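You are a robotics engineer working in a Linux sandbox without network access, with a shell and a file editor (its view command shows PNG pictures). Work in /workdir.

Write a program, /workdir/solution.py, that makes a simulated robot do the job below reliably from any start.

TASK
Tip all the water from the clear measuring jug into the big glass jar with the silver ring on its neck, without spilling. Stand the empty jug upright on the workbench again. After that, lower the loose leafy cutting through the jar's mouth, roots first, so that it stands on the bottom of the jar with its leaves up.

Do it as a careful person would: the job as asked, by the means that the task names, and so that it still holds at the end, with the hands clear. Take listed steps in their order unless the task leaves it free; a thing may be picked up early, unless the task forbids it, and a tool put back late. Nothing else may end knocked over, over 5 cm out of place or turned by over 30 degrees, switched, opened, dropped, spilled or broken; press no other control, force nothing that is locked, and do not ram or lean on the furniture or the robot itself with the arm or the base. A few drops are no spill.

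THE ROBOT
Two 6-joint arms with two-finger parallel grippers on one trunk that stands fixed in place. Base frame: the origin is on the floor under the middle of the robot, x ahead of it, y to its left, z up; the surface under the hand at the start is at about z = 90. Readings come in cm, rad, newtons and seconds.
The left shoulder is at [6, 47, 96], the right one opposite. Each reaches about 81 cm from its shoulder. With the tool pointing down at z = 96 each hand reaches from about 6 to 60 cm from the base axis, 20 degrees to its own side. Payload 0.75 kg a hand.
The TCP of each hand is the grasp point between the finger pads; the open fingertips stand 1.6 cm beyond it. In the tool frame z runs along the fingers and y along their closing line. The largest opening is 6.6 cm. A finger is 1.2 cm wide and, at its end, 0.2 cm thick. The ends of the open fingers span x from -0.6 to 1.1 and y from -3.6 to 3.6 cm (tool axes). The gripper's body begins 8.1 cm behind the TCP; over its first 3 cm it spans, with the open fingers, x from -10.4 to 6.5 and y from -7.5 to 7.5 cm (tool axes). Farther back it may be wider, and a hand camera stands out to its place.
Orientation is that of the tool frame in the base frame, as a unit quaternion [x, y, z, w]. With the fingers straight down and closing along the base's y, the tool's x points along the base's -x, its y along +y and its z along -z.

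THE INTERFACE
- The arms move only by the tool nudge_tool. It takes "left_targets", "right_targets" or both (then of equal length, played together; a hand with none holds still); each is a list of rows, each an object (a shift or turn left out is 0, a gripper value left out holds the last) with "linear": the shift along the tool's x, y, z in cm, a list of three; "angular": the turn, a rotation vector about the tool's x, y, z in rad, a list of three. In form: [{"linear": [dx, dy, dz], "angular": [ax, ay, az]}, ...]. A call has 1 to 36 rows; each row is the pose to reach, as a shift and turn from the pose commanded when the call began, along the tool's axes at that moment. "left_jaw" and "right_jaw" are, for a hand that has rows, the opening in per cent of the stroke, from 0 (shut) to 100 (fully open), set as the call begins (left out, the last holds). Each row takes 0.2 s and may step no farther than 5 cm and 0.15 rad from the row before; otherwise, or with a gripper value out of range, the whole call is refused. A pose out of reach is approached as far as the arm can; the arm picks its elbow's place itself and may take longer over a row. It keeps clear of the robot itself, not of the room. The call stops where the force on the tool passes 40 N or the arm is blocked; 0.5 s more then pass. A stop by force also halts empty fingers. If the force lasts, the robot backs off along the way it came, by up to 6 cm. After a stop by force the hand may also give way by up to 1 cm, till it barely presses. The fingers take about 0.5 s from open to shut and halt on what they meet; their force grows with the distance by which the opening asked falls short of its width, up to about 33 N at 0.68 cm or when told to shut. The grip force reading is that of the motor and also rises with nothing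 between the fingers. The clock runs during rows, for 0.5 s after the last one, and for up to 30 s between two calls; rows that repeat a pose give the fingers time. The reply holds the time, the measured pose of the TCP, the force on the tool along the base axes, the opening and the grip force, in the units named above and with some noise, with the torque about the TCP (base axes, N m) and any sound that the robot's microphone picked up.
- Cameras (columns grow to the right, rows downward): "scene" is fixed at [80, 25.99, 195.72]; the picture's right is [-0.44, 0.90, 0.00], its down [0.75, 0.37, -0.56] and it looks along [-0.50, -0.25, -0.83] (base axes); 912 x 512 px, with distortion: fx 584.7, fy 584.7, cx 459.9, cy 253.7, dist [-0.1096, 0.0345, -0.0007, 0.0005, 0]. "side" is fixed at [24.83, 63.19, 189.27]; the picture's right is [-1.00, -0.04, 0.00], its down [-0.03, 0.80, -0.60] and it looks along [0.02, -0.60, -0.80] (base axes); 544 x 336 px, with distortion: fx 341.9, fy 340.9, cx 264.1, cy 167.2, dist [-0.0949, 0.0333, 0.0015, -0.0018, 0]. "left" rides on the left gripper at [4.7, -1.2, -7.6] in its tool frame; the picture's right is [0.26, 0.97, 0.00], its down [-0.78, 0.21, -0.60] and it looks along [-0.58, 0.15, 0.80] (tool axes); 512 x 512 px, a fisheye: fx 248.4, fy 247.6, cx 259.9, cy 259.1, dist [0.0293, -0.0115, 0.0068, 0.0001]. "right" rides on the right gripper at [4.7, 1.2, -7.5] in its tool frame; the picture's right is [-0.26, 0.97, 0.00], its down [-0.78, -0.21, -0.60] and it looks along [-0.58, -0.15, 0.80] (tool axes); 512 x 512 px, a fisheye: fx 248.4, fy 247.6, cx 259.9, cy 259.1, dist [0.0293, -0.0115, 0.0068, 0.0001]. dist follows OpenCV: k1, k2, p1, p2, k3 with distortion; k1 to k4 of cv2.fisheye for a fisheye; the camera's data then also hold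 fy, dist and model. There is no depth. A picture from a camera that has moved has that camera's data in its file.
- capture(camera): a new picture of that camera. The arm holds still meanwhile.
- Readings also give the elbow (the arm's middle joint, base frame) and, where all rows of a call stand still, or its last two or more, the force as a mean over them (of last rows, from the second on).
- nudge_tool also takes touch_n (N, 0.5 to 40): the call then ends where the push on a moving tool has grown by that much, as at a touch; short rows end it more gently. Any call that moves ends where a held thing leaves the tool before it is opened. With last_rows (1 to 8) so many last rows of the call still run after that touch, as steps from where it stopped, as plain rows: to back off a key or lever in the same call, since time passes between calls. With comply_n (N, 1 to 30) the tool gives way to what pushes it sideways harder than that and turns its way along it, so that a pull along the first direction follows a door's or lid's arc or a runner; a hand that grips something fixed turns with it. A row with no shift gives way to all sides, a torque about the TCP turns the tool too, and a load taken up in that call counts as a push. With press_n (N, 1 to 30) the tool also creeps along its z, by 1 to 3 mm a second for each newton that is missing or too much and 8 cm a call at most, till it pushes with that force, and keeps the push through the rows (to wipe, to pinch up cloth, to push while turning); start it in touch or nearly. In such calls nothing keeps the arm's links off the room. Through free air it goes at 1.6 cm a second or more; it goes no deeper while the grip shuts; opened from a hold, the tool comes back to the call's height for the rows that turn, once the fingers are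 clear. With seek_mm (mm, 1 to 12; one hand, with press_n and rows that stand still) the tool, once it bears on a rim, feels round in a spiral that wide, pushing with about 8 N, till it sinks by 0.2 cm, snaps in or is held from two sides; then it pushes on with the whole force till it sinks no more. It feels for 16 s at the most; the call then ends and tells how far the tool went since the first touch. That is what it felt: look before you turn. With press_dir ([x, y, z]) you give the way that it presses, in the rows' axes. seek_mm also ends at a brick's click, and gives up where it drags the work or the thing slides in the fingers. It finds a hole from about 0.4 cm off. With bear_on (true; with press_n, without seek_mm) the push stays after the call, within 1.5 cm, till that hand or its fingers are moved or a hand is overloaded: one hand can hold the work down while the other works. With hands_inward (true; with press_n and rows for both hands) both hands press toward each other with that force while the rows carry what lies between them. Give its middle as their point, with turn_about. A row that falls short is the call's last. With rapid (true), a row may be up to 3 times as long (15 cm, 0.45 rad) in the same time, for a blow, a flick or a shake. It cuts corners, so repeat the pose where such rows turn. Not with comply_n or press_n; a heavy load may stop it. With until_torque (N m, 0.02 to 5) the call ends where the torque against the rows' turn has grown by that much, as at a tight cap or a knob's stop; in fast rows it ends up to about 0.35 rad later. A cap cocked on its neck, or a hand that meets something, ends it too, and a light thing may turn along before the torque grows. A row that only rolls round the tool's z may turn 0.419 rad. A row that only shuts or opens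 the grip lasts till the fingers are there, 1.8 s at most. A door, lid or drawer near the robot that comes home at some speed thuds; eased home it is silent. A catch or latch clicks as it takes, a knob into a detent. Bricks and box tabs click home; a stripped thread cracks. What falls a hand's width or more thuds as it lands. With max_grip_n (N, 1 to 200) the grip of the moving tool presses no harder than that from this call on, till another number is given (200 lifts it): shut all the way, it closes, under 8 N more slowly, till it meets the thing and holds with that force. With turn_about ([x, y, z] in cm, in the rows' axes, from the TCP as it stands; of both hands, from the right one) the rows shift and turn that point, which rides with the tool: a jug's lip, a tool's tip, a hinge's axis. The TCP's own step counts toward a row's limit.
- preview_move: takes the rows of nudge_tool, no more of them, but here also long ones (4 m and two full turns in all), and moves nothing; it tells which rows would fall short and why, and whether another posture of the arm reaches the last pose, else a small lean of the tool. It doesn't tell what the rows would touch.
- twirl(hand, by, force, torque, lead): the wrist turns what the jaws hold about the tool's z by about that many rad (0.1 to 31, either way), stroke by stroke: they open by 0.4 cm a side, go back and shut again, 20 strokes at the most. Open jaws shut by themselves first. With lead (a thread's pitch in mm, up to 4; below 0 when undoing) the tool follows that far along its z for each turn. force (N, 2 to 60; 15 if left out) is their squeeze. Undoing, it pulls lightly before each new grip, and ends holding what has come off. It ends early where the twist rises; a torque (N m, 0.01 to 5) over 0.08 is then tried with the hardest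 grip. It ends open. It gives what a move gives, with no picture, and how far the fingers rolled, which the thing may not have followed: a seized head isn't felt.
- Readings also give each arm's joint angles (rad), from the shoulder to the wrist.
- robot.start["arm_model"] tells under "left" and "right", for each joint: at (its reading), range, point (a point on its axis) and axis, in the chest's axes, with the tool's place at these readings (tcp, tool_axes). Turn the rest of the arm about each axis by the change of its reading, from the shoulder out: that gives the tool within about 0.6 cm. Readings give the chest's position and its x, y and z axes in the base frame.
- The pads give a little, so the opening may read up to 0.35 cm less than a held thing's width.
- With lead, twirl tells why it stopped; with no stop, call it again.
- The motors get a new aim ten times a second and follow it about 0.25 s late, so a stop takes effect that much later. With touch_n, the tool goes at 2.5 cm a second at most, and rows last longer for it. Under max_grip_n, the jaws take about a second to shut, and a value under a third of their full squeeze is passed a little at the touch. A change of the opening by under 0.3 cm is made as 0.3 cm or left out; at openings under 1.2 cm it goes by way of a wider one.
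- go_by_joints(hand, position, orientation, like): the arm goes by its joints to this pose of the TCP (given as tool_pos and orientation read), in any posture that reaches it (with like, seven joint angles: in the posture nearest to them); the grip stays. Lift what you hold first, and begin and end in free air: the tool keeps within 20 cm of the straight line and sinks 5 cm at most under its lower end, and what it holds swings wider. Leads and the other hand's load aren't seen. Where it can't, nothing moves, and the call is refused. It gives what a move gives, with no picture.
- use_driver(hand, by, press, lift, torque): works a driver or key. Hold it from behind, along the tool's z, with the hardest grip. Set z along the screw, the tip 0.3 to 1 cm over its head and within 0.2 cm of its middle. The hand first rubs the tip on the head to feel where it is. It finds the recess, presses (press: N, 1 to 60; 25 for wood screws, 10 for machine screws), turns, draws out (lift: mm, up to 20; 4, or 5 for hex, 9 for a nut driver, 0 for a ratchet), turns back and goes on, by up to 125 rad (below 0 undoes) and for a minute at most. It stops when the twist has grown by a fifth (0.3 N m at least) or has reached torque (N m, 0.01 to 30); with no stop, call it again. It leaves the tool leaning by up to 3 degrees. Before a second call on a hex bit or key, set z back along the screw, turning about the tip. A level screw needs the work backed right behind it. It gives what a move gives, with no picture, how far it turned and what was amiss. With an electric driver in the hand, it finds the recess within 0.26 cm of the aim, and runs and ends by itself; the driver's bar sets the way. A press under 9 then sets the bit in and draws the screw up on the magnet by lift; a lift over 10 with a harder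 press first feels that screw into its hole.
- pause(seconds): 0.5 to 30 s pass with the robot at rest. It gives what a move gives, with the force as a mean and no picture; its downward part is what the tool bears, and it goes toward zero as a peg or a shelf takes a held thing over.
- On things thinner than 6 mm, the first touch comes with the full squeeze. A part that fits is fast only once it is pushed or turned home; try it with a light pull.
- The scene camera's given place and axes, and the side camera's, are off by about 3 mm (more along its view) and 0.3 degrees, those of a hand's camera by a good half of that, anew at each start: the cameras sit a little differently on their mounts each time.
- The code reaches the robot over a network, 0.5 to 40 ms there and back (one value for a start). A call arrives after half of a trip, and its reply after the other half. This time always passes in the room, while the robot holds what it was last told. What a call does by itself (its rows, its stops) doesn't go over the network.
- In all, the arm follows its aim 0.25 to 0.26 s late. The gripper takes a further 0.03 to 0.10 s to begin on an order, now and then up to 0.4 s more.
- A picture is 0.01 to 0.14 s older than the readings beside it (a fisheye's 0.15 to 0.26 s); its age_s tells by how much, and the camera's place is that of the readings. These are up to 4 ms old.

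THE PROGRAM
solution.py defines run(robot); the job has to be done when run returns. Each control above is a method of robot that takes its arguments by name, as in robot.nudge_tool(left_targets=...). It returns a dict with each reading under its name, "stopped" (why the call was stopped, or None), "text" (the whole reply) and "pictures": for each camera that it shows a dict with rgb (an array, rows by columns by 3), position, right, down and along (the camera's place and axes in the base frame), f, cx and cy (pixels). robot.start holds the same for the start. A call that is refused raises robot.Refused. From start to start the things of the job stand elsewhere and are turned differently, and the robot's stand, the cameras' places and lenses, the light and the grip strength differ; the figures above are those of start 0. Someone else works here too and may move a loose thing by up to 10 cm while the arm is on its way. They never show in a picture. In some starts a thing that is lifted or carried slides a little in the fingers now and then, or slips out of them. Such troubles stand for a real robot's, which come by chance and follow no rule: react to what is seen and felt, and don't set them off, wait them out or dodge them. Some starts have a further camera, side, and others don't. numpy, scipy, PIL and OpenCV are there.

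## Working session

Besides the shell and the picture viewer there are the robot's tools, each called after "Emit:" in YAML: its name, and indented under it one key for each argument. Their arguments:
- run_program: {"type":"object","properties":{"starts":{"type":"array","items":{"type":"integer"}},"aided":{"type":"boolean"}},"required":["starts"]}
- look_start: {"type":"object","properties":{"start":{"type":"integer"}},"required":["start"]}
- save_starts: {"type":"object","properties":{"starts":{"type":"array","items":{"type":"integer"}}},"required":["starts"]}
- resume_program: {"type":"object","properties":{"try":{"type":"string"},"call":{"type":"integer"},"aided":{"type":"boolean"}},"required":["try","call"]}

Start 0 reads:
t: 0.0
left_tool_pos: [39.58, 47.1, 103.66]
left_orientation: [-0.003, 1.0, 0.001, -0.004]
left_ft_force: [-0.9, -0.2, 0.8]
left_moment: [0.0, 0.06, 0.01]
left_grip_width: 6.6
left_gripper_force: 0.0
left_joint angles: [-0.002, -0.068, 0.0, 1.73, -0.002, 1.491, 0.002]
left_elbow: [9.91, 46.99, 126.29]
right_tool_pos: [30.03, -47.01, 115.81]
right_orientation: [-0.002, 1.0, -0.001, -0.004]
right_ft_force: [0.7, 0.2, 0.6]
right_moment: [-0.04, 0.0, -0.01]
right_grip_width: 6.6
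right_gripper_force: 0.0
right_joint angles: [0.002, -0.337, 0.0, 1.587, -0.002, 1.901, -0.003]
right_elbow: [1.7, -46.99, 126.31]
chest position: [-0.0, 0.01, 96.01]
chest axes: [[1.0, 0.0, 0.0], [0.0, 1.0, 0.0], [0.0, 0.0, 1.0]]
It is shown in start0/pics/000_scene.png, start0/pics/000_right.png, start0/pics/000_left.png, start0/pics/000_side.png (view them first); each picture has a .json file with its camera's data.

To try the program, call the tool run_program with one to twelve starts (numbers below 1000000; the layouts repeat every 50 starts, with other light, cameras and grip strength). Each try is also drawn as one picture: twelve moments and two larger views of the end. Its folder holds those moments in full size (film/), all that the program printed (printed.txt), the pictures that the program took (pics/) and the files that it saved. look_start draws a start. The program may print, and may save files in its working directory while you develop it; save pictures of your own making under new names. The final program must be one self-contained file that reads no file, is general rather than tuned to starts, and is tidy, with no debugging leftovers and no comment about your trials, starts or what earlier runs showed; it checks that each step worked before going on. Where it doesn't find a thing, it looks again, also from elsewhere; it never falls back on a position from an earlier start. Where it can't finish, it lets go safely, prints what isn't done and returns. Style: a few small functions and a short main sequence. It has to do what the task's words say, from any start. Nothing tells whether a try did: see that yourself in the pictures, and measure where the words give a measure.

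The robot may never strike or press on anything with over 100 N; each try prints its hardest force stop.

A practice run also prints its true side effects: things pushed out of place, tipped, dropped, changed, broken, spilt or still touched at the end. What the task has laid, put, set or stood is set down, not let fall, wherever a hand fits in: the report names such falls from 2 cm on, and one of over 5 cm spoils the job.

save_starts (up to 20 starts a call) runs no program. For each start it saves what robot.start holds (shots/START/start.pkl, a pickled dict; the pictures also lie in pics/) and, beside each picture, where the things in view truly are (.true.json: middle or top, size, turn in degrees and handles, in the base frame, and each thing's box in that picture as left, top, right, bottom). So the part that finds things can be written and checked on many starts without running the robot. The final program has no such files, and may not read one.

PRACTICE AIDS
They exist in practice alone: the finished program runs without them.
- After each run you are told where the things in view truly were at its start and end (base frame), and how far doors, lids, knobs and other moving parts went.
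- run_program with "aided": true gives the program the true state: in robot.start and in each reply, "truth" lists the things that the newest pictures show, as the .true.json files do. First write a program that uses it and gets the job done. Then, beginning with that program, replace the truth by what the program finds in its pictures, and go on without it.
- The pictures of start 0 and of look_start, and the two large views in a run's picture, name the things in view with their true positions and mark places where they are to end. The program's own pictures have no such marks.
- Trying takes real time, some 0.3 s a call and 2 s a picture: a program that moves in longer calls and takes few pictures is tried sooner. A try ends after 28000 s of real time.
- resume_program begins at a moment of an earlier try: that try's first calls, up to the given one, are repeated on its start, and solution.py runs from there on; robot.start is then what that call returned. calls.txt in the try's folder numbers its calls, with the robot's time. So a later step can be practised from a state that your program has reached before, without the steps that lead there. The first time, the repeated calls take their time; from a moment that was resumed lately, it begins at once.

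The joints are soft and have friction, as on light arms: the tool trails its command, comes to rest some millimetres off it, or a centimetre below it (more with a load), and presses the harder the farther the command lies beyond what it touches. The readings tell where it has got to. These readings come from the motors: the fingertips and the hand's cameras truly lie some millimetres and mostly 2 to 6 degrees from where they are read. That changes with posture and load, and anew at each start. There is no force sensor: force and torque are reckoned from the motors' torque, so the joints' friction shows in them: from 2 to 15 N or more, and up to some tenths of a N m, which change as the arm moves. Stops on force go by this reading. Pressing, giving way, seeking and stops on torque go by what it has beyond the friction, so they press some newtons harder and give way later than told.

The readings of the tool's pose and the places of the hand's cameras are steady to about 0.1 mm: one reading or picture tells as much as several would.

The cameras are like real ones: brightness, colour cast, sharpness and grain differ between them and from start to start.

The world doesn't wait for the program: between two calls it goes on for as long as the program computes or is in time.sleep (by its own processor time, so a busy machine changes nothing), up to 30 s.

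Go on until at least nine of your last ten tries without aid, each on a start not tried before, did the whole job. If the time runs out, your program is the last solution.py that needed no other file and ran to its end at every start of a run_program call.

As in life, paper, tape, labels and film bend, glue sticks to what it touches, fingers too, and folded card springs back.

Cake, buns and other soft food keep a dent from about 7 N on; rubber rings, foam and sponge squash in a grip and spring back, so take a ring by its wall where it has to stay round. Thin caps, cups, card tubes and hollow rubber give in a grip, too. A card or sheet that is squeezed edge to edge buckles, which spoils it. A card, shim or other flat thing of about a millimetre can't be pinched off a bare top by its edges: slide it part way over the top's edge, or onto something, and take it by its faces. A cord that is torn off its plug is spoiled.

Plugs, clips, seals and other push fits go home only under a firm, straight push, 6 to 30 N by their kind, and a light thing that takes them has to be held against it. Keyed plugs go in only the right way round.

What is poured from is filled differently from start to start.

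```bash
cd /workdir; ls -laR . | head -50; nproc; free -g; python3 -c "import cv2, numpy, scipy; print(cv2.__version__, numpy.__version__, scipy.__version__)"; python3 --version; pip list 2>/dev/null
```

```text
.:
total 16
drwxr-xr-x  4 agent agent 4096 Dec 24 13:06 .
drwxr-xr-x 22 root  root  4096 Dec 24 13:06 ..
drwxr-xr-x  2 agent agent 4096 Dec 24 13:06 pics
drwxr-xr-x  3 agent agent 4096 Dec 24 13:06 start0

./pics:
total 8
drwxr-xr-x 2 agent agent 4096 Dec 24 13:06 .
drwxr-xr-x 4 agent agent 4096 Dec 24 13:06 ..

./start0:
total 12
drwxr-xr-x 3 agent agent 4096 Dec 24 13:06 .
drwxr-xr-x 4 agent agent 4096 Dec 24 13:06 ..
drwxr-xr-x 2 agent agent 4096 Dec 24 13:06 pics

./start0/pics:
total 1720
drwxr-xr-x 2 agent agent   4096 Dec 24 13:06 .
drwxr-xr-x 3 agent agent   4096 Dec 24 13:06 ..
-rw-r--r-- 1 agent agent    271 Jan  1  1970 000_left.json
-rw-r--r-- 1 agent agent 384727 Jan  1  1970 000_left.png
-rw-r--r-- 1 agent agent    274 Jan  1  1970 000_right.json
-rw-r--r-- 1 agent agent 317254 Jan  1  1970 000_right.png
-rw-r--r-- 1 agent agent    274 Jan  1  1970 000_scene.json
-rw-r--r-- 1 agent agent 734155 Jan  1  1970 000_scene.png
-rw-r--r-- 1 agent agent    275 Jan  1  1970 000_side.json
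-rw-r--r-- 1 agent agent 294480 Jan  1  1970 000_side.png
2
               total        used        free      shared  buff/cache   available
Mem:               3           0           3           0           0           3
Swap:              0           0           0
4.12.0 2.3.5 1.16.1
Python 3.13.15
```

View /workdir/start0/pics/000_scene.png

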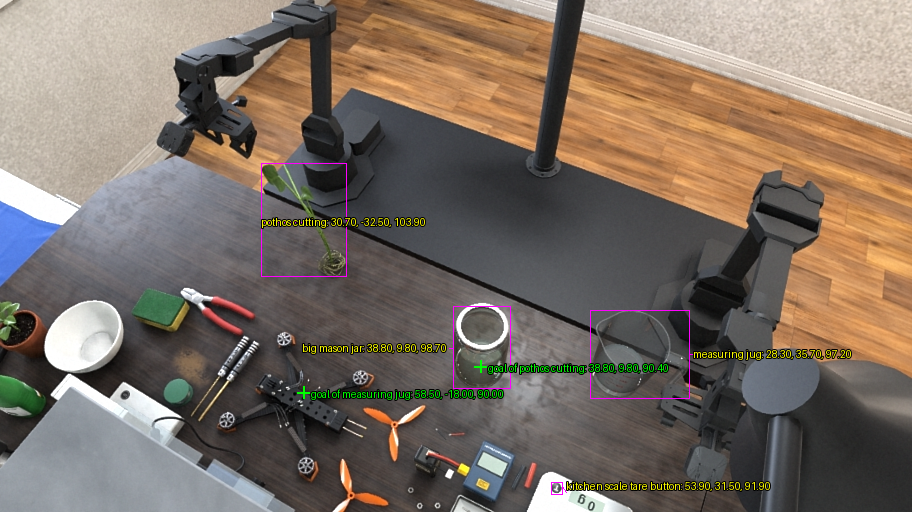

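View /workdir/start0/pics/000_right.png

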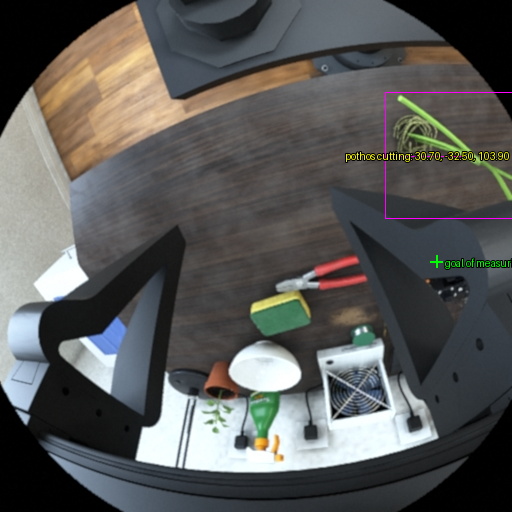

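View /workdir/start0/pics/000_left.png

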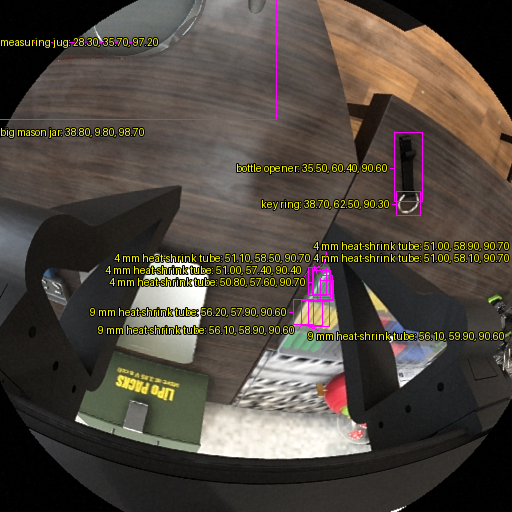

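View /workdir/start0/pics/000_side.png

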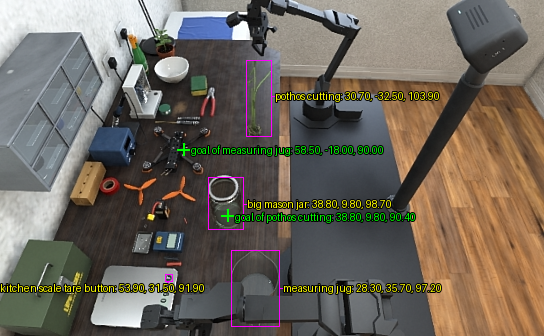

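Emit:
save_starts:
  starts: [0,1,2,3,4,5,6,7,8,9,10,11,12,13,14,15,16,17,18,19]

```text
shots/0: start.pkl, pics/000_scene.true.json, pics/000_right.true.json, pics/000_left.true.json, pics/000_side.true.json
shots/1: start.pkl, pics/000_scene.true.json, pics/000_right.true.json, pics/000_left.true.json, pics/000_side.true.json
shots/2: start.pkl, pics/000_scene.true.json, pics/000_right.true.json, pics/000_left.true.json, pics/000_side.true.json
shots/3: start.pkl, pics/000_scene.true.json, pics/000_right.true.json, pics/000_left.true.json, pics/000_side.true.json
shots/4: start.pkl, pics/000_scene.true.json, pics/000_right.true.json, pics/000_left.true.json, pics/000_side.true.json
shots/5: start.pkl, pics/000_scene.true.json, pics/000_right.true.json, pics/000_left.true.json, pics/000_side.true.json
shots/6: start.pkl, pics/000_scene.true.json, pics/000_right.true.json, pics/000_left.true.json, pics/000_side.true.json
shots/7: start.pkl, pics/000_scene.true.json, pics/000_right.true.json, pics/000_left.true.json, pics/000_side.true.json
shots/8: start.pkl, pics/000_scene.true.json, pics/000_right.true.json, pics/000_left.true.json, pics/000_side.true.json
shots/9: start.pkl, pics/000_scene.true.json, pics/000_right.true.json, pics/000_left.true.json, pics/000_side.true.json
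shots/10: start.pkl, pics/000_scene.true.json, pics/000_right.true.json, pics/000_left.true.json, pics/000_side.true.json
shots/11: start.pkl, pics/000_scene.true.json, pics/000_right.true.json, pics/000_left.true.json, pics/000_side.true.json
shots/12: start.pkl, pics/000_scene.true.json, pics/000_right.true.json, pics/000_left.true.json, pics/000_side.true.json
shots/13: start.pkl, pics/000_scene.true.json, pics/000_right.true.json, pics/000_left.true.json, pics/000_side.true.json
shots/14: start.pkl, pics/000_scene.true.json, pics/000_right.true.json, pics/000_left.true.json, pics/000_side.true.json
shots/15: start.pkl, pics/000_scene.true.json, pics/000_right.true.json, pics/000_left.true.json, pics/000_side.true.json
shots/16: start.pkl, pics/000_scene.true.json, pics/000_right.true.json, pics/000_left.true.json, pics/000_side.true.json
shots/17: start.pkl, pics/000_scene.true.json, pics/000_right.true.json, pics/000_left.true.json, pics/000_side.true.json
shots/18: start.pkl, pics/000_scene.true.json, pics/000_right.true.json, pics/000_left.true.json, pics/000_side.true.json
shots/19: start.pkl, pics/000_scene.true.json, pics/000_right.true.json, pics/000_left.true.json, pics/000_side.true.json
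```

```bash
cd /workdir; cat start0/pics/*.json; ls -R shots | head -40; python3 -m pip list 2>/dev/null; python3 -c "import matplotlib" ; python3 -c "import sklearn"; python3 -c "import torch"; which gcc g++ cc
```

```text
{"position": [34.85, 45.76, 111.27], "right": [-0.2593, 0.9658, 0.0041], "down": [0.7802, 0.207, 0.5902], "along": [0.5691, 0.1562, -0.8072], "f": 248.4, "cx": 259.9, "cy": 259.1, "fy": 247.6, "dist": [0.0293, -0.0115, 0.0068, 0.0001], "model": "fisheye", "age_s": 0.219}{"position": [25.41, -45.75, 123.4], "right": [0.2531, 0.9674, -0.0027], "down": [0.7804, -0.2026, 0.5916], "along": [0.5718, -0.1519, -0.8062], "f": 248.4, "cx": 259.9, "cy": 259.1, "fy": 247.6, "dist": [0.0293, -0.0115, 0.0068, 0.0001], "model": "fisheye", "age_s": 0.206}{"position": [80.0, 25.99, 195.72], "right": [-0.4434, 0.8963, 0.0], "down": [0.7456, 0.3688, -0.5551], "along": [-0.4975, -0.2461, -0.8318], "f": 584.7, "cx": 459.9, "cy": 253.7, "fy": 584.7, "dist": [-0.1096, 0.0345, -0.0007, 0.0005, 0], "model": "radial", "age_s": 0.123}{"position": [24.83, 63.19, 189.27], "right": [-0.9993, -0.0363, 0.0], "down": [-0.0291, 0.8018, -0.5969], "along": [0.0217, -0.5965, -0.8023], "f": 341.9, "cx": 264.1, "cy": 167.2, "fy": 340.9, "dist": [-0.0949, 0.0333, 0.0015, -0.0018, 0], "model": "radial", "age_s": 0.08}shots:
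0
1
10
11
12
13
14
15
16
17
18
19
2
3
4
5
6
7
8
9

shots/0:
pics
start.pkl

shots/0/pics:
000_left.json
000_left.png
000_left.true.json
000_right.json
000_right.png
000_right.true.json
000_scene.json
000_scene.png
000_scene.true.json
000_side.json
000_side.png
000_side.true.json
Traceback (most recent call last):
  File "<string>", line 1, in <module>
    import matplotlib
ModuleNotFoundError: No module named 'matplotlib'
Traceback (most recent call last):
  File "<string>", line 1, in <module>
    import sklearn
ModuleNotFoundError: No module named 'sklearn'
Traceback (most recent call last):
  File "<string>", line 1, in <module>
    import torch
ModuleNotFoundError: No module named 'torch'
which: no gcc in (/usr/local/sbin:/usr/local/bin:/usr/sbin:/usr/bin:/sbin:/bin)
which: no g++ in (/usr/local/sbin:/usr/local/bin:/usr/sbin:/usr/bin:/sbin:/bin)
which: no cc in (/usr/local/sbin:/usr/local/bin:/usr/sbin:/usr/bin:/sbin:/bin)
```

```bash
cd /workdir; cat shots/0/pics/000_scene.true.json; echo; python3 -c "
import pickle
d=pickle.load(open('shots/0/start.pkl','rb'))
for k,v in d.items():
    if k=='pictures':
        for c,p in v.items(): print(c,{a:(b if a!='rgb' else b.shape) for a,b in p.items()})
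    else: print(k,repr(v))
"
```

```text
{"time_s": 0.0, "things": [{"name": "measuring jug", "centre": [28.3, 35.7, 97.2], "size": [17.3, 12.0, 14.5], "yaw": 92.0, "tilt": 0, "foot_top_z": [90.0, 104.5], "handles": [[28.0, 43.7, 98.0]], "box": [590, 310, 689, 398]}, {"name": "big mason jar", "centre": [38.8, 9.8, 98.7], "size": [9.8, 9.8, 17.4], "yaw": 108.0, "tilt": 0, "foot_top_z": [90.0, 107.4], "box": [453, 306, 510, 388]}, {"name": "workbench top", "top": [58.5, -18.0, 90.0], "size": [124.0, 69.0], "yaw": -90.0}, {"name": "pothos cutting", "centre": [30.7, -32.5, 103.9], "size": [15.9, 10.2, 27.8], "yaw": 47.0, "tilt": 0, "foot_top_z": [90.0, 117.8], "box": [261, 163, 346, 276]}, {"name": "mason jar", "top": [38.8, 9.8, 90.4], "size": [6.4, 6.4], "yaw": 108.0}, {"name": "bottle opener", "centre": [35.5, 60.4, 90.6], "size": [6.3, 1.9, 1.2], "yaw": -146.0, "tilt": 0, "foot_top_z": [90.0, 91.2]}, {"name": "4 mm heat-shrink tube", "centre": [50.8, 57.6, 90.7], "size": [0.3, 4.3, 0.3], "yaw": -90.0, "tilt": 0, "foot_top_z": [90.5, 90.8]}, {"name": "4 mm heat-shrink tube", "centre": [51.0, 57.4, 90.4], "size": [0.3, 4.3, 0.3], "yaw": -90.0, "tilt": 0, "foot_top_z": [90.2, 90.5]}, {"name": "key ring", "centre": [38.7, 62.5, 90.3], "moves": "turns", "axis": [0.56, -0.83, 0.0], "pivot": [37.8, 61.9, 90.4], "now": -0.5, "shut_open": [-5.0, 150.0]}, {"name": "4 mm heat-shrink tube", "centre": [51.0, 58.1, 90.7], "size": [0.3, 4.3, 0.3], "yaw": -90.0, "tilt": 0, "foot_top_z": [90.5, 90.8]}, {"name": "4 mm heat-shrink tube", "centre": [51.1, 58.5, 90.7], "size": [0.3, 4.3, 0.3], "yaw": -90.0, "tilt": 0, "foot_top_z": [90.5, 90.8]}, {"name": "4 mm heat-shrink tube", "centre": [51.0, 58.9, 90.7], "size": [0.3, 4.3, 0.3], "yaw": -90.0, "tilt": 0, "foot_top_z": [90.5, 90.8]}, {"name":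 "9 mm heat-shrink tube", "centre": [56.2, 57.9, 90.6], "size": [0.9, 4.3, 0.7], "yaw": -90.0, "tilt": 0, "foot_top_z": [90.2, 90.9]}, {"name": "9 mm heat-shrink tube", "centre": [56.1, 58.9, 90.6], "size": [0.9, 4.3, 0.7], "yaw": -90.0, "tilt": 0, "foot_top_z": [90.2, 90.9]}, {"name": "kitchen scale tare button", "centre": [53.9, 31.5, 91.9], "handles": [[53.9, 31.5, 92.1]], "moves": "slides", "axis": [0.0, 0.0, -1.0], "now": -0.0, "shut_open": [0.0, 0.2], "box": [551, 482, 562, 494]}, {"name": "9 mm heat-shrink tube", "centre": [56.1, 59.9, 90.6], "size": [0.9, 4.3, 0.7], "yaw": -90.0, "tilt": 0, "foot_top_z": [90.2, 90.9]}]}
stopped None
text 't: 0.0\nleft_tool_pos: [39.58, 47.1, 103.66]\nleft_orientation: [-0.003, 1.0, 0.001, -0.004]\nleft_ft_force: [-0.9, -0.2, 0.8]\nleft_moment: [0.0, 0.06, 0.01]\nleft_grip_width: 6.6\nleft_gripper_force: 0.0\nleft_joint angles: [-0.002, -0.068, 0.0, 1.73, -0.002, 1.491, 0.002]\nleft_elbow: [9.91, 46.99, 126.29]\nright_tool_pos: [30.03, -47.01, 115.81]\nright_orientation: [-0.002, 1.0, -0.001, -0.004]\nright_ft_force: [0.7, 0.2, 0.6]\nright_moment: [-0.04, 0.0, -0.01]\nright_grip_width: 6.6\nright_gripper_force: 0.0\nright_joint angles: [0.002, -0.337, 0.0, 1.587, -0.002, 1.901, -0.003]\nright_elbow: [1.7, -46.99, 126.31]\nchest position: [-0.0, 0.01, 96.01]\nchest axes: [[1.0, 0.0, 0.0], [0.0, 1.0, 0.0], [0.0, 0.0, 1.0]]'
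t 0.0
left_tool_pos [39.58, 47.1, 103.66]
left_orientation [-0.003, 1.0, 0.001, -0.004]
left_ft_force [-0.9, -0.2, 0.8]
left_moment [0.0, 0.06, 0.01]
left_grip_width 6.6
left_gripper_force 0.0
left_joint angles [-0.002, -0.068, 0.0, 1.73, -0.002, 1.491, 0.002]
left_elbow [9.91, 46.99, 126.29]
right_tool_pos [30.03, -47.01, 115.81]
right_orientation [-0.002, 1.0, -0.001, -0.004]
right_ft_force [0.7, 0.2, 0.6]
right_moment [-0.04, 0.0, -0.01]
right_grip_width 6.6
right_gripper_force 0.0
right_joint angles [0.002, -0.337, 0.0, 1.587, -0.002, 1.901, -0.003]
right_elbow [1.7, -46.99, 126.31]
chest position [-0.0, 0.01, 96.01]
chest axes [[1.0, 0.0, 0.0], [0.0, 1.0, 0.0], [0.0, 0.0, 1.0]]
scene {'position': array([ 80.  ,  25.99, 195.72]), 'right': array([-0.4434,  0.8963,  0.    ]), 'down': array([ 0.7456,  0.3688, -0.5551]), 'along': array([-0.4975, -0.2461, -0.8318]), 'f': 584.7, 'cx': 459.9, 'cy': 253.7, 'fy': 584.7, 'dist': array([-0.1096,  0.0345, -0.0007,  0.0005,  0.    ]), 'model': 'radial', 'age_s': 0.123, 'rgb': (512, 912, 3)}
right {'position': array([ 25.41, -45.75, 123.4 ]), 'right': array([ 0.2531,  0.9674, -0.0027]), 'down': array([ 0.7804, -0.2026,  0.5916]), 'along': array([ 0.5718, -0.1519, -0.8062]), 'f': 248.4, 'cx': 259.9, 'cy': 259.1, 'fy': 247.6, 'dist': array([ 0.0293, -0.0115,  0.0068,  0.0001]), 'model': 'fisheye', 'age_s': 0.206, 'rgb': (512, 512, 3)}
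left {'position': array([ 34.85,  45.76, 111.27]), 'right': array([-0.2593,  0.9658,  0.0041]), 'down': array([0.7802, 0.207 , 0.5902]), 'along': array([ 0.5691,  0.1562, -0.8072]), 'f': 248.4, 'cx': 259.9, 'cy': 259.1, 'fy': 247.6, 'dist': array([ 0.0293, -0.0115,  0.0068,  0.0001]), 'model': 'fisheye', 'age_s': 0.219, 'rgb': (512, 512, 3)}
side {'position': array([ 24.83,  63.19, 189.27]), 'right': array([-0.9993, -0.0363,  0.    ]), 'down': array([-0.0291,  0.8018, -0.5969]), 'along': array([ 0.0217, -0.5965, -0.8023]), 'f': 341.9, 'cx': 264.1, 'cy': 167.2, 'fy': 340.9, 'dist': array([-0.0949,  0.0333,  0.0015, -0.0018,  0.    ]), 'model': 'radial', 'age_s': 0.08, 'rgb': (336, 544, 3)}
arm_model {'left': {'at': [-0.00192, -0.06789, 0.0, 1.72892, -0.00157, 1.49069, 0.00209], 'range': [[-3.05433, 3.05433], [-1.81514, 1.22173], [0.0, 0.0], [0.03491, 3.10669], [-3.05433, 3.05433], [-1.8326, 2.19911], [-3.05433, 3.05433]], 'point': [[6.0, 47.0, -4.8], [6.0, 47.0, 0.0], [6.0, 47.0, 0.0], [9.91, 47.01, 30.33], [29.83, 47.05, 28.53], [39.78, 47.07, 27.63], [39.68, 47.08, 17.16]], 'axis': [[0.0, 0.0, -1.0], [-0.002, 1.0, 0.0], [0.0, 0.0, 0.0], [-0.002, 1.0, 0.0], [-0.9959, -0.002, 0.09], [-0.0019, 1.0, 0.0016], [0.0101, -0.0016, 0.9999]], 'slides': [False, False, False, False, False, False, False], 'tcp': [39.59, 47.1, 7.66], 'tool_axes': [[-0.9999, -0.0048, 0.0093], [-0.0047, 1.0, 0.0017], [-0.0093, 0.0016, -1.0]]}, 'right': {'at': [0.00192, -0.33702, 0.0, 1.58563, -0.0014, 1.90066, -0.00332], 'range': [[-3.05433, 3.05433], [-1.81514, 1.22173], [0.0, 0.0], [0.03491, 3.10669], [-3.05433, 3.05433], [-1.8326, 2.19911], [-3.05433, 3.05433]], 'point': [[6.0, -47.0, -4.81], [6.0, -47.0, 0.0], [6.0, -47.0, 0.0], [1.7, -47.01, 30.28], [20.67, -46.97, 36.61], [30.16, -46.95, 39.78], [30.08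, -46.97, 29.3]], 'axis': [[0.0, 0.0, 1.0], [-0.0019, 1.0, 0.0], [0.0, 0.0, 0.0], [-0.0019, 1.0, 0.0], [0.9486, 0.0018, 0.3165], [-0.0014, 1.0, -0.0014], [-0.0078, -0.0014, -1.0]], 'slides': [False, False, False, False, False, False, False], 'tcp': [30.01, -46.98, 19.8], 'tool_axes': [[-1.0, -0.004, 0.007], [-0.004, 1.0, -0.0014], [-0.007, -0.0014, -1.0]]}}
```

Emit:
save_starts:
  starts: [20,21,22,23,24,25,26,27,28,29]

```text
shots/20: start.pkl, pics/000_scene.true.json, pics/000_right.true.json, pics/000_left.true.json, pics/000_side.true.json
shots/21: start.pkl, pics/000_scene.true.json, pics/000_right.true.json, pics/000_left.true.json, pics/000_side.true.json
shots/22: start.pkl, pics/000_scene.true.json, pics/000_right.true.json, pics/000_left.true.json, pics/000_side.true.json
shots/23: start.pkl, pics/000_scene.true.json, pics/000_right.true.json, pics/000_left.true.json, pics/000_side.true.json
shots/24: start.pkl, pics/000_scene.true.json, pics/000_right.true.json, pics/000_left.true.json, pics/000_side.true.json
shots/25: start.pkl, pics/000_scene.true.json, pics/000_right.true.json, pics/000_left.true.json, pics/000_side.true.json
shots/26: start.pkl, pics/000_scene.true.json, pics/000_right.true.json, pics/000_left.true.json, pics/000_side.true.json
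shots/27: start.pkl, pics/000_scene.true.json, pics/000_right.true.json, pics/000_left.true.json, pics/000_side.true.json
shots/28: start.pkl, pics/000_scene.true.json, pics/000_right.true.json, pics/000_left.true.json, pics/000_side.true.json
shots/29: start.pkl, pics/000_scene.true.json, pics/000_right.true.json, pics/000_left.true.json, pics/000_side.true.json
```

```bash
cd /workdir; cat > tab.py <<'E'
import json,pickle,glob,sys
for s in range(50):
    try: d=pickle.load(open(f'shots/{s}/start.pkl','rb'))
    except: continue
    T=json.load(open(f'shots/{s}/pics/000_scene.true.json'))['things']
    o=f'{s:2d} '
    for t in T:
        if t['name'] in('measuring jug','big mason jar','pothos cutting'):
            o+=f"{t['name'][:5]} {t['centre']} {t['size']} y{t['yaw']} t{t['tilt']} h{t.get('handles','')} | "
        if t['name']=='workbench top': o+=f"top {t['top']} {t['yaw']} | "
    print(o)
    print('    ',d['left_tool_pos'],d['right_tool_pos'],{c:(p['position'].tolist(),p['rgb'].shape[:2],p['f']) for c,p in d['pictures'].items() if c in('scene','side')})
E
python3 tab.py
python3 - <<'E'
import cv2,numpy as np
for k in range(5):
    ims=[cv2.imread(f'/workdir/shots/{s}/pics/000_scene.png') for s in range(6*k,6*k+6)]
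    ims=[cv2.resize(i,(912,512)) for i in ims]
    cv2.imwrite(f'/workdir/pics/m{k}.png',np.vstack([np.hstack(ims[i:i+2]) for i in (0,2,4)]))
E
```

```text
 0 measu [28.3, 35.7, 97.2] [17.3, 12.0, 14.5] y92.0 t0 h[[28.0, 43.7, 98.0]] | big m [38.8, 9.8, 98.7] [9.8, 9.8, 17.4] y108.0 t0 h | top [58.5, -18.0, 90.0] -90.0 | potho [30.7, -32.5, 103.9] [15.9, 10.2, 27.8] y47.0 t0 h | 
     [39.58, 47.1, 103.66] [30.03, -47.01, 115.81] {'scene': ([80.0, 25.99, 195.72], (512, 912), 584.7), 'side': ([24.83, 63.19, 189.27], (336, 544), 341.9)}
 1 measu [47.0, 29.2, 97.2] [17.3, 12.0, 14.5] y-170.0 t0 h[[39.0, 27.9, 98.0]] | big m [48.1, -4.6, 98.7] [9.8, 9.8, 17.4] y85.0 t0 h | top [68.5, -28.0, 90.0] -90.0 | potho [43.4, -24.0, 103.9] [15.9, 10.2, 27.8] y-78.0 t0 h | 
     [30.04, 46.95, 115.81] [30.0, -46.95, 115.85] {'scene': ([77.83, 69.54, 172.91], (512, 912), 543.8), 'side': ([18.9, 72.48, 222.42], (336, 544), 420.8)}
 2 measu [40.3, 26.0, 97.2] [17.3, 12.0, 14.5] y155.0 t0 h[[33.0, 29.4, 98.0]] | big m [35.1, 1.1, 98.7] [9.8, 9.8, 17.4] y119.0 t0 h | top [63.5, -23.0, 90.0] -90.0 | potho [39.2, -17.2, 103.9] [15.9, 10.2, 27.8] y134.0 t0 h | 
     [30.04, 47.04, 115.79] [30.06, -46.95, 115.79] {'scene': ([17.7, 58.08, 187.6], (512, 912), 529.8), 'side': ([76.76, -46.7, 187.6], (336, 544), 310.5)}
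 3 measu [30.6, 19.7, 97.2] [17.3, 12.0, 14.5] y-82.0 t0 h[[31.8, 11.7, 98.0]] | big m [40.7, -2.7, 98.7] [9.8, 9.8, 17.4] y-111.0 t0 h | top [58.5, -23.0, 90.0] -90.0 | potho [33.5, -18.7, 103.9] [15.9, 10.2, 27.8] y-19.0 t0 h | 
     [30.03, 46.97, 115.8] [30.01, -46.95, 115.88] {'scene': ([-20.87, 86.39, 195.38], (512, 912), 627.4), 'side': ([75.22, 59.47, 174.21], (336, 544), 384.6)}
 4 measu [46.6, 26.8, 97.2] [17.3, 12.0, 14.5] y-92.0 t0 h[[46.4, 18.8, 98.0]] | big m [40.5, -2.7, 98.7] [9.8, 9.8, 17.4] y100.0 t0 h | top [68.5, -28.0, 90.0] -90.0 | potho [41.1, -38.7, 103.9] [15.9, 10.2, 27.8] y164.0 t0 h | 
     [30.0, 47.06, 115.81] [30.02, -47.03, 115.81] {'scene': ([11.79, 58.62, 184.85], (512, 912), 516.5), 'side': ([69.61, 84.9, 209.82], (336, 544), 420.8)}
 5 measu [37.0, 26.3, 97.2] [17.3, 12.0, 14.5] y170.0 t0 h[[29.0, 27.7, 98.0]] | big m [31.6, 1.7, 98.7] [9.8, 9.8, 17.4] y30.0 t0 h | top [58.5, -23.0, 90.0] -90.0 | potho [29.4, -25.8, 103.9] [15.9, 10.2, 27.8] y139.0 t0 h | 
     [30.04, 47.05, 115.81] [30.04, -46.99, 115.83] {'scene': ([34.5, 71.32, 176.26], (512, 912), 554.7), 'side': ([-45.11, -64.74, 198.26], (336, 544), 420.8)}
 6 measu [44.2, 21.7, 97.2] [17.3, 12.0, 14.5] y-69.0 t0 h[[47.1, 14.2, 98.0]] | big m [36.7, -2.8, 98.7] [9.8, 9.8, 17.4] y142.0 t0 h | top [63.5, -23.0, 90.0] -90.0 | potho [42.9, -19.8, 103.9] [15.9, 10.2, 27.8] y170.0 t0 h | 
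     [30.03, 47.01, 115.8] [30.07, -47.03, 115.85] {'scene': ([65.88, 74.14, 166.03], (512, 912), 531.2), 'side': ([13.28, 54.35, 189.2], (336, 544), 370.0)}
 7 measu [33.7, 24.4, 97.2] [17.3, 12.0, 14.5] y-178.0 t0 h[[25.7, 24.1, 98.0]] | big m [43.3, 2.6, 98.7] [9.8, 9.8, 17.4] y167.0 t0 h | top [58.5, -23.0, 90.0] -90.0 | potho [34.2, -35.6, 103.9] [15.9, 10.2, 27.8] y67.0 t0 h | 
     [30.04, 46.98, 115.78] [30.05, -46.98, 115.83] {'scene': ([74.17, 65.49, 170.19], (512, 912), 589.5), 'side': ([-11.0, 62.09, 170.19], (336, 544), 345.8)}
 8 measu [32.1, 33.5, 97.2] [17.3, 12.0, 14.5] y-158.0 t0 h[[24.7, 30.5, 98.0]] | big m [28.5, -8.6, 98.7] [9.8, 9.8, 17.4] y-115.0 t0 h | top [58.5, -18.0, 90.0] -90.0 | potho [33.1, -26.1, 103.9] [15.9, 10.2, 27.8] y77.0 t0 h | 
     [30.02, 47.01, 115.81] [30.07, -46.98, 115.8] {'scene': ([73.48, -33.71, 192.97], (512, 912), 491.2), 'side': ([4.91, 47.07, 192.97], (336, 544), 296.7)}
 9 measu [37.1, 33.8, 97.2] [17.3, 12.0, 14.5] y-5.0 t0 h[[45.1, 33.0, 98.0]] | big m [42.6, 18.0, 98.7] [9.8, 9.8, 17.4] y-31.0 t0 h | top [58.5, -13.0, 90.0] -90.0 | potho [31.6, -17.2, 103.9] [15.9, 10.2, 27.8] y-80.0 t0 h | 
     [30.04, 46.97, 115.81] [30.04, -47.06, 115.83] {'scene': ([-14.18, 37.22, 187.9], (512, 912), 587.8), 'side': ([49.8, 58.66, 187.9], (336, 544), 357.6)}
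10 measu [47.8, 29.0, 97.2] [17.3, 12.0, 14.5] y-128.0 t0 h[[42.9, 22.7, 98.0]] | big m [39.8, 5.3, 98.7] [9.8, 9.8, 17.4] y172.0 t0 h | top [68.5, -18.0, 90.0] -90.0 | potho [39.6, -33.4, 103.9] [15.9, 10.2, 27.8] y103.0 t0 h | 
     [30.06, 46.96, 115.83] [30.06, -47.08, 115.86] {'scene': ([71.83, 71.9, 169.12], (512, 912), 528.7), 'side': ([68.85, -72.86, 169.12], (336, 544), 348.7)}
11 measu [34.3, 34.5, 97.2] [17.3, 12.0, 14.5] y-55.0 t0 h[[39.0, 28.0, 98.0]] | big m [34.8, 3.4, 98.7] [9.8, 9.8, 17.4] y56.0 t0 h | top [58.5, -18.0, 90.0] -90.0 | potho [29.4, -13.2, 103.9] [15.9, 10.2, 27.8] y-23.0 t0 h | 
     [30.07, 47.05, 115.8] [30.08, -47.01, 115.79] {'scene': ([-39.48, 59.6, 204.93], (512, 912), 627.4), 'side': ([60.69, 90.62, 204.75], (336, 544), 420.8)}
12 measu [42.5, 22.6, 97.2] [17.3, 12.0, 14.5] y180.0 t0 h[[34.5, 22.6, 98.0]] | big m [44.3, -1.6, 98.7] [9.8, 9.8, 17.4] y67.0 t0 h | top [63.5, -23.0, 90.0] -90.0 | potho [35.8, -22.3, 103.9] [15.9, 10.2, 27.8] y-53.0 t0 h | 
     [30.06, 47.01, 115.81] [30.07, -47.01, 115.83] {'scene': ([10.91, 72.48, 220.09], (512, 912), 627.4), 'side': ([61.77, 51.75, 192.28], (336, 544), 420.8)}
13 measu [38.0, 30.2, 97.2] [17.3, 12.0, 14.5] y6.0 t0 h[[46.0, 31.0, 98.0]] | big m [43.8, 6.5, 98.7] [9.8, 9.8, 17.4] y-80.0 t0 h | top [63.5, -18.0, 90.0] -90.0 | potho [41.0, -23.0, 103.9] [15.9, 10.2, 27.8] y-47.0 t0 h | 
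     [30.05, 46.96, 115.82] [30.02, -47.03, 115.87] {'scene': ([78.3, 64.18, 171.72], (512, 912), 591.5), 'side': ([-5.58, 61.47, 172.56], (336, 544), 339.0)}
14 measu [31.0, 36.7, 97.2] [17.3, 12.0, 14.5] y75.0 t0 h[[33.0, 44.5, 98.0]] | big m [33.1, 6.1, 98.7] [9.8, 9.8, 17.4] y-49.0 t0 h | top [58.5, -18.0, 90.0] -90.0 | potho [35.5, -23.6, 103.9] [15.9, 10.2, 27.8] y15.0 t0 h | 
     [30.06, 47.03, 115.86] [30.04, -47.0, 115.8] {'scene': ([-9.97, 54.4, 183.18], (512, 912), 514.9), 'side': ([-9.96, -73.72, 215.95], (336, 544), 420.8)}
15 measu [40.6, 24.0, 97.2] [17.3, 12.0, 14.5] y14.0 t0 h[[48.4, 26.0, 98.0]] | big m [39.3, 2.3, 98.7] [9.8, 9.8, 17.4] y54.0 t0 h | top [68.5, -18.0, 90.0] -90.0 | potho [44.9, -11.9, 103.9] [15.9, 10.2, 27.8] y-179.0 t0 h | 
     [30.02, 47.01, 115.82] [30.06, -46.96, 115.82] {'scene': ([12.57, 46.22, 194.48], (512, 912), 558.1), 'side': ([29.09, -53.07, 194.48], (336, 544), 420.8)}
16 measu [33.0, 14.8, 97.2] [17.3, 12.0, 14.5] y179.0 t0 h[[25.0, 14.9, 98.0]] | big m [29.8, -8.7, 98.7] [9.8, 9.8, 17.4] y50.0 t0 h | top [58.5, -18.0, 90.0] -90.0 | potho [32.5, -29.2, 103.9] [15.9, 10.2, 27.8] y113.0 t0 h | 
     [30.07, 47.04, 115.75] [30.03, -47.04, 115.84] {'scene': ([41.42, -56.27, 190.62], (512, 912), 505.1), 'side': ([44.98, 55.68, 190.62], (336, 544), 420.8)}
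17 measu [33.7, 32.4, 97.2] [17.3, 12.0, 14.5] y-63.0 t0 h[[37.3, 25.3, 98.0]] | big m [32.3, 4.6, 98.7] [9.8, 9.8, 17.4] y45.0 t0 h | top [58.5, -23.0, 90.0] -90.0 | potho [32.7, -36.8, 103.9] [15.9, 10.2, 27.8] y105.0 t0 h | 
     [30.03, 46.96, 115.81] [30.07, -47.06, 115.79] {'scene': ([3.51, 56.2, 185.98], (512, 912), 466.5), 'side': ([82.58, 25.81, 191.16], (336, 544), 408.4)}
18 measu [42.4, 29.6, 97.2] [17.3, 12.0, 14.5] y80.0 t0 h[[43.7, 37.6, 98.0]] | big m [31.1, 5.2, 98.7] [9.8, 9.8, 17.4] y48.0 t0 h | top [58.5, -18.0, 90.0] -90.0 | potho [35.0, -17.5, 103.9] [15.9, 10.2, 27.8] y-119.0 t0 h | 
     [30.05, 46.96, 115.77] [30.05, -47.03, 115.83] {'scene': ([74.76, 66.3, 166.56], (512, 912), 521.2), 'side': ([-4.94, 53.67, 183.57], (336, 544), 361.4)}
19 measu [43.0, 33.0, 97.2] [17.3, 12.0, 14.5] y-21.0 t0 h[[50.5, 30.1, 98.0]] | big m [45.7, 2.9, 98.7] [9.8, 9.8, 17.4] y118.0 t0 h | top [63.5, -18.0, 90.0] -90.0 | potho [37.1, -18.6, 103.9] [15.9, 10.2, 27.8] y108.0 t0 h | 
     [30.06, 46.96, 115.78] [30.02, -46.97, 115.82] {'scene': ([57.8, 104.41, 188.51], (512, 912), 627.4), 'side': ([-6.85, -64.09, 169.28], (336, 544), 328.5)}
20 measu [33.6, 33.4, 97.2] [17.3, 12.0, 14.5] y100.0 t0 h[[32.2, 41.4, 98.0]] | big m [36.8, 6.1, 98.7] [9.8, 9.8, 17.4] y-151.0 t0 h | top [63.5, -18.0, 90.0] -90.0 | potho [43.2, -15.9, 103.9] [15.9, 10.2, 27.8] y-91.0 t0 h | 
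     [30.03, 47.01, 115.77] [30.07, -47.02, 115.81] {'scene': ([60.99, 72.14, 170.39], (512, 912), 502.5), 'side': ([-21.02, 50.54, 170.39], (336, 544), 346.9)}
21 measu [29.0, 28.0, 97.2] [17.3, 12.0, 14.5] y115.0 t0 h[[25.6, 35.3, 98.0]] | big m [36.5, 5.7, 98.7] [9.8, 9.8, 17.4] y-115.0 t0 h | top [58.5, -18.0, 90.0] -90.0 | potho [29.7, -21.0, 103.9] [15.9, 10.2, 27.8] y66.0 t0 h | 
     [30.03, 47.04, 115.8] [30.08, -47.04, 115.84] {'scene': ([-5.22, 61.41, 176.41], (512, 912), 512.4), 'side': ([-11.2, -57.18, 176.41], (336, 544), 384.6)}
22 measu [48.4, 26.1, 97.2] [17.3, 12.0, 14.5] y167.0 t0 h[[40.5, 28.0, 98.0]] | big m [38.8, -0.9, 98.7] [9.8, 9.8, 17.4] y-134.0 t0 h | top [68.5, -18.0, 90.0] -90.0 | potho [40.9, -18.8, 103.9] [15.9, 10.2, 27.8] y66.0 t0 h | 
     [30.07, 47.03, 115.81] [30.08, -46.98, 115.8] {'scene': ([85.66, -43.86, 187.97], (512, 912), 489.6), 'side': ([68.49, 67.58, 176.63], (336, 544), 358.4)}
23 measu [36.9, 15.6, 97.2] [17.3, 12.0, 14.5] y13.0 t0 h[[44.7, 17.5, 98.0]] | big m [30.8, -0.5, 98.7] [9.8, 9.8, 17.4] y4.0 t0 h | top [58.5, -18.0, 90.0] -90.0 | potho [33.9, -28.6, 103.9] [15.9, 10.2, 27.8] y142.0 t0 h | 
     [30.05, 47.03, 115.82] [30.07, -46.97, 115.86] {'scene': ([-10.87, 60.61, 172.86], (512, 912), 530.2), 'side': ([-51.98, -59.16, 193.54], (336, 544), 420.8)}
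24 measu [33.0, 33.7, 97.2] [17.3, 12.0, 14.5] y100.0 t0 h[[31.6, 41.7, 98.0]] | big m [38.9, 7.6, 98.7] [9.8, 9.8, 17.4] y-4.0 t0 h | top [63.5, -18.0, 90.0] -90.0 | potho [36.9, -23.6, 103.9] [15.9, 10.2, 27.8] y-148.0 t0 h | 
     [30.03, 46.99, 115.85] [30.07, -47.05, 115.76] {'scene': ([63.79, -80.67, 213.02], (512, 912), 627.4), 'side': ([62.89, 55.96, 187.06], (336, 544), 352.1)}
25 measu [37.6, 16.9, 97.2] [17.3, 12.0, 14.5] y92.0 t0 h[[37.3, 24.9, 98.0]] | big m [31.9, 0.2, 98.7] [9.8, 9.8, 17.4] y176.0 t0 h | top [58.5, -18.0, 90.0] -90.0 | potho [28.8, -27.7, 103.9] [15.9, 10.2, 27.8] y61.0 t0 h | 
     [30.05, 46.96, 115.75] [30.03, -47.07, 115.85] {'scene': ([22.32, 59.4, 188.18], (512, 912), 612.0), 'side': ([17.63, -58.37, 188.18], (336, 544), 386.9)}
26 measu [44.5, 25.8, 97.2] [17.3, 12.0, 14.5] y-176.0 t0 h[[36.5, 25.3, 98.0]] | big m [55.9, -3.5, 98.7] [9.8, 9.8, 17.4] y-79.0 t0 h | top [73.5, -23.0, 90.0] -90.0 | potho [55.5, -21.0, 103.9] [15.9, 10.2, 27.8] y-71.0 t0 h | 
     [30.01, 47.01, 115.82] [30.05, -46.99, 115.83] {'scene': ([56.79, 73.45, 177.93], (512, 912), 499.7), 'side': ([64.54, 131.47, 224.82], (336, 544), 420.8)}
27 measu [38.3, 29.2, 97.2] [17.3, 12.0, 14.5] y-150.0 t0 h[[31.4, 25.1, 98.0]] | big m [30.7, 1.3, 98.7] [9.8, 9.8, 17.4] y-4.0 t0 h | top [58.5, -18.0, 90.0] -90.0 | potho [40.3, -13.5, 103.9] [15.9, 10.2, 27.8] y176.0 t0 h | 
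     [30.01, 47.05, 115.83] [30.04, -46.98, 115.87] {'scene': ([12.2, 55.42, 189.35], (512, 912), 556.1), 'side': ([66.7, 73.49, 216.29], (336, 544), 420.8)}
28 measu [36.7, 35.9, 97.2] [17.3, 12.0, 14.5] y-48.0 t0 h[[42.1, 30.0, 98.0]] | big m [37.4, 4.8, 98.7] [9.8, 9.8, 17.4] y-125.0 t0 h | top [58.5, -18.0, 90.0] -90.0 | potho [38.0, -18.5, 103.9] [15.9, 10.2, 27.8] y121.0 t0 h | 
     [30.02, 46.98, 115.81] [30.03, -47.01, 115.85] {'scene': ([53.73, 72.04, 175.59], (512, 912), 503.3), 'side': ([42.18, -63.52, 187.27], (336, 544), 410.9)}
29 measu [38.4, 14.1, 97.2] [17.3, 12.0, 14.5] y-59.0 t0 h[[42.5, 7.3, 98.0]] | big m [39.7, -3.8, 98.7] [9.8, 9.8, 17.4] y81.0 t0 h | top [63.5, -23.0, 90.0] -90.0 | potho [43.9, -18.5, 103.9] [15.9, 10.2, 27.8] y171.0 t0 h | 
     [30.04, 47.0, 115.81] [30.01, -46.98, 115.88] {'scene': ([-25.93, -55.51, 214.2], (512, 912), 627.4), 'side': ([19.07, 58.45, 188.01], (336, 544), 394.7)}
```

View /workdir/pics/m0.png

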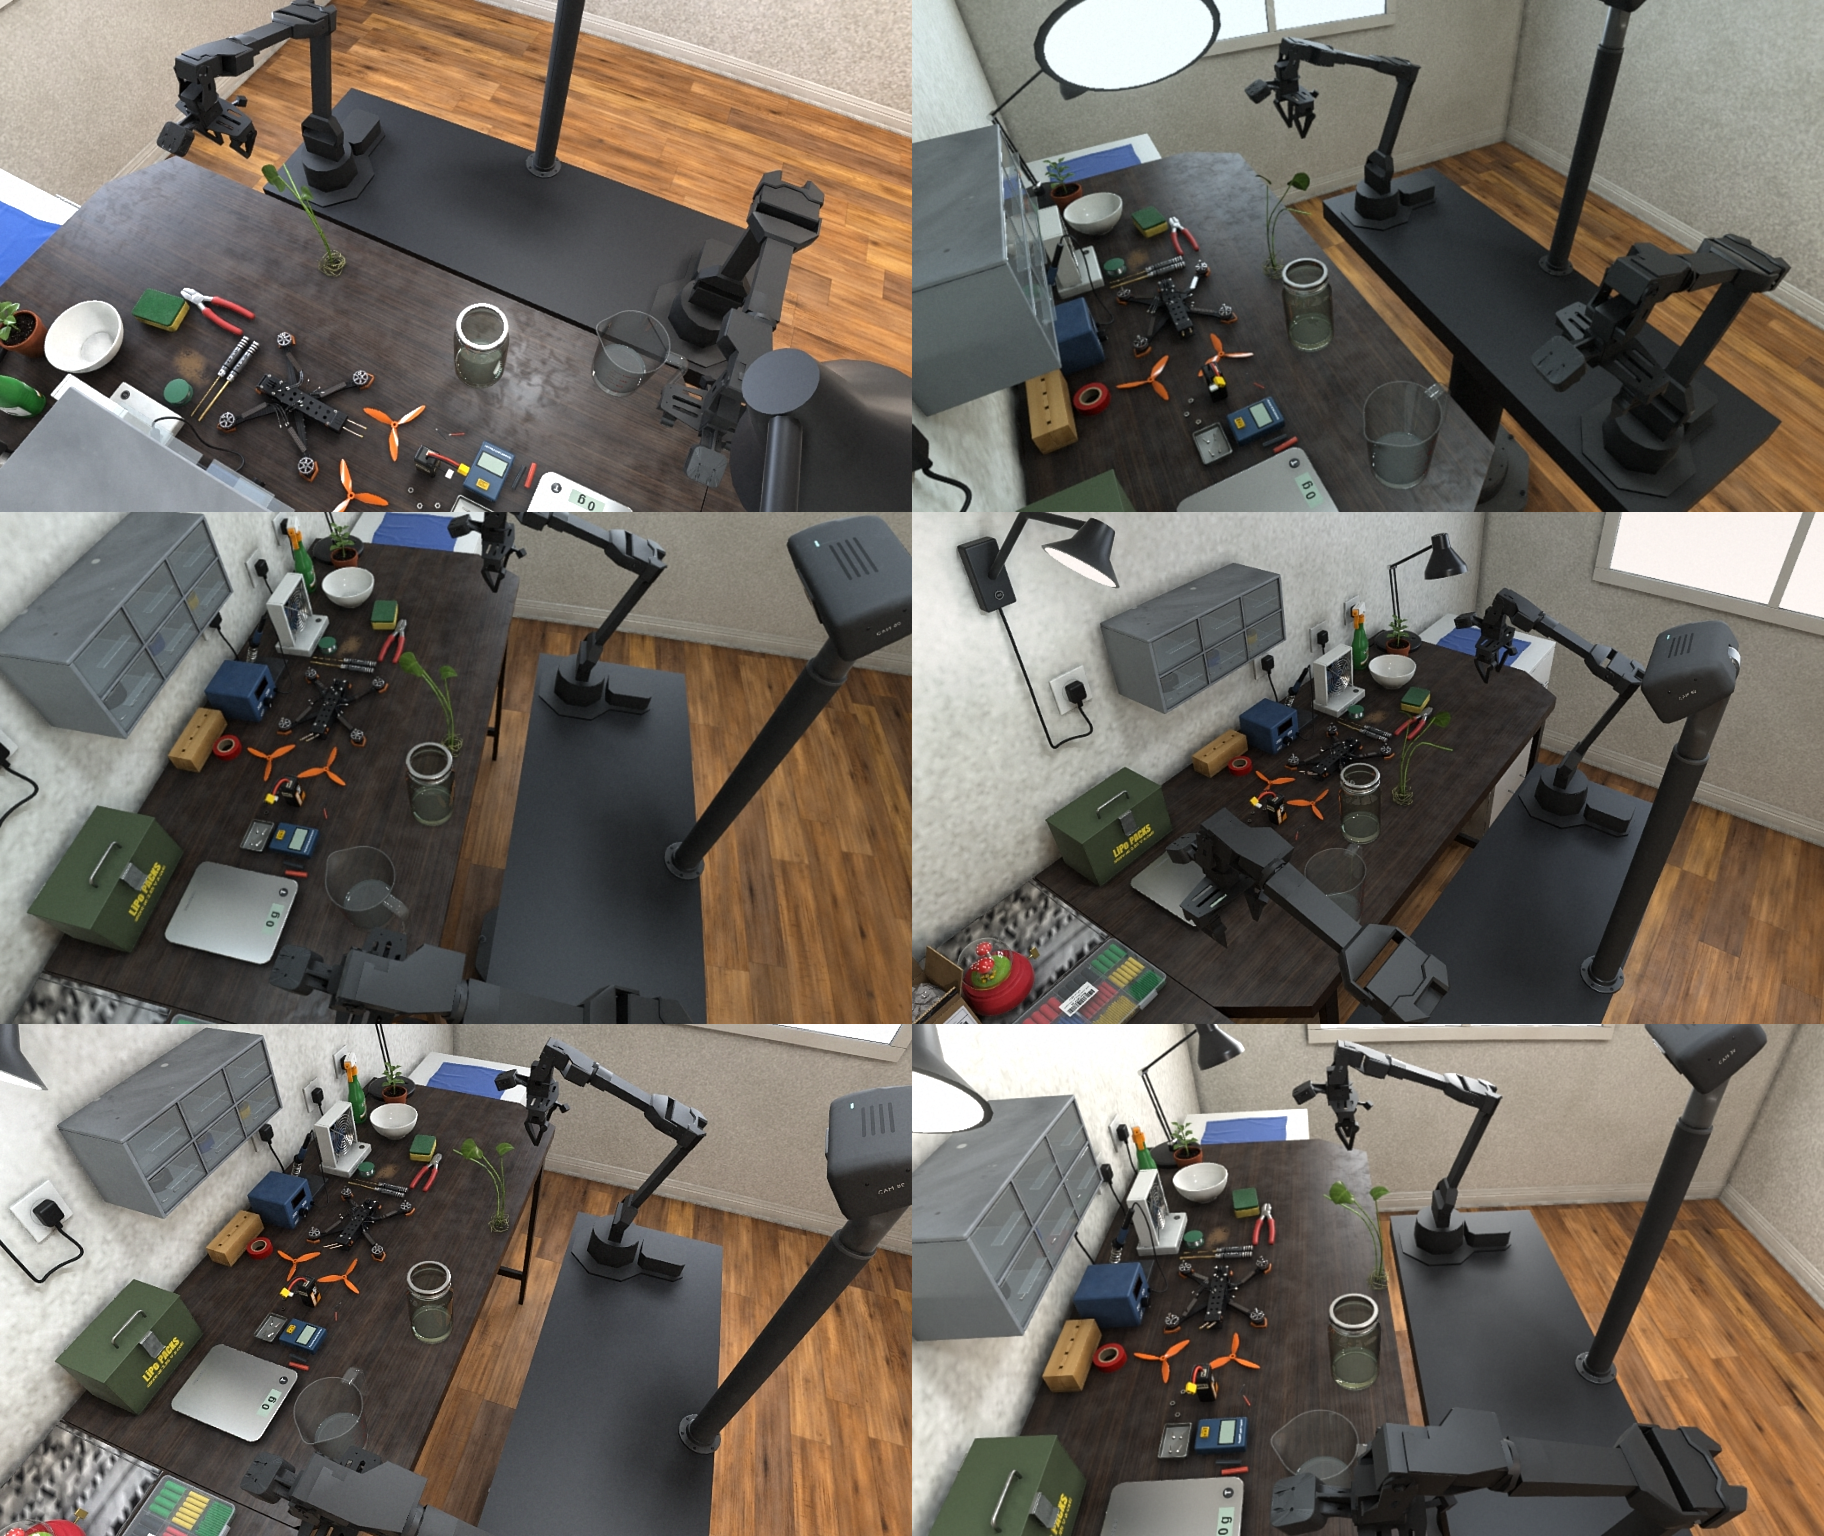

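```bash
cd /workdir; cat > crop.py <<'E'
import cv2,numpy as np,json,sys
name=sys.argv[1]; starts=eval(sys.argv[2]); cam=sys.argv[3]; S=int(sys.argv[4]); n=int(sys.argv[5])
out=[]
for s in starts:
    im=cv2.imread(f'shots/{s}/pics/000_{cam}.png')
    T=json.load(open(f'shots/{s}/pics/000_{cam}.true.json'))['things']
    t=[t for t in T if t['name']==name and 'box' in t]
    if not t: out.append(np.zeros((S,S,3),np.uint8)); continue
    l,tp,r,b=t[0]['box']; c=((l+r)/2,(tp+b)/2); h=max(r-l,b-tp)/2+10
    M=np.array([[S/(2*h),0,-(c[0]-h)*S/(2*h)],[0,S/(2*h),-(c[1]-h)*S/(2*h)]])
    o=cv2.warpAffine(im,M,(S,S),flags=cv2.INTER_CUBIC)
    cv2.putText(o,str(s),(3,15),0,0.5,(0,255,255),1)
    out.append(o)
while len(out)%n: out.append(np.zeros((S,S,3),np.uint8))
cv2.imwrite('pics/crop_%s.png'%name.split()[-1],np.vstack([np.hstack(out[i:i+n]) for i in range(0,len(out),n)]))
E
python3 crop.py "measuring jug" "range(30)" scene 250 6; python3 crop.py "pothos cutting" "range(20)" scene 300 5;  python3 crop.py "big mason jar" "range(30)" scene 200 6
```

```text
(no output)
```

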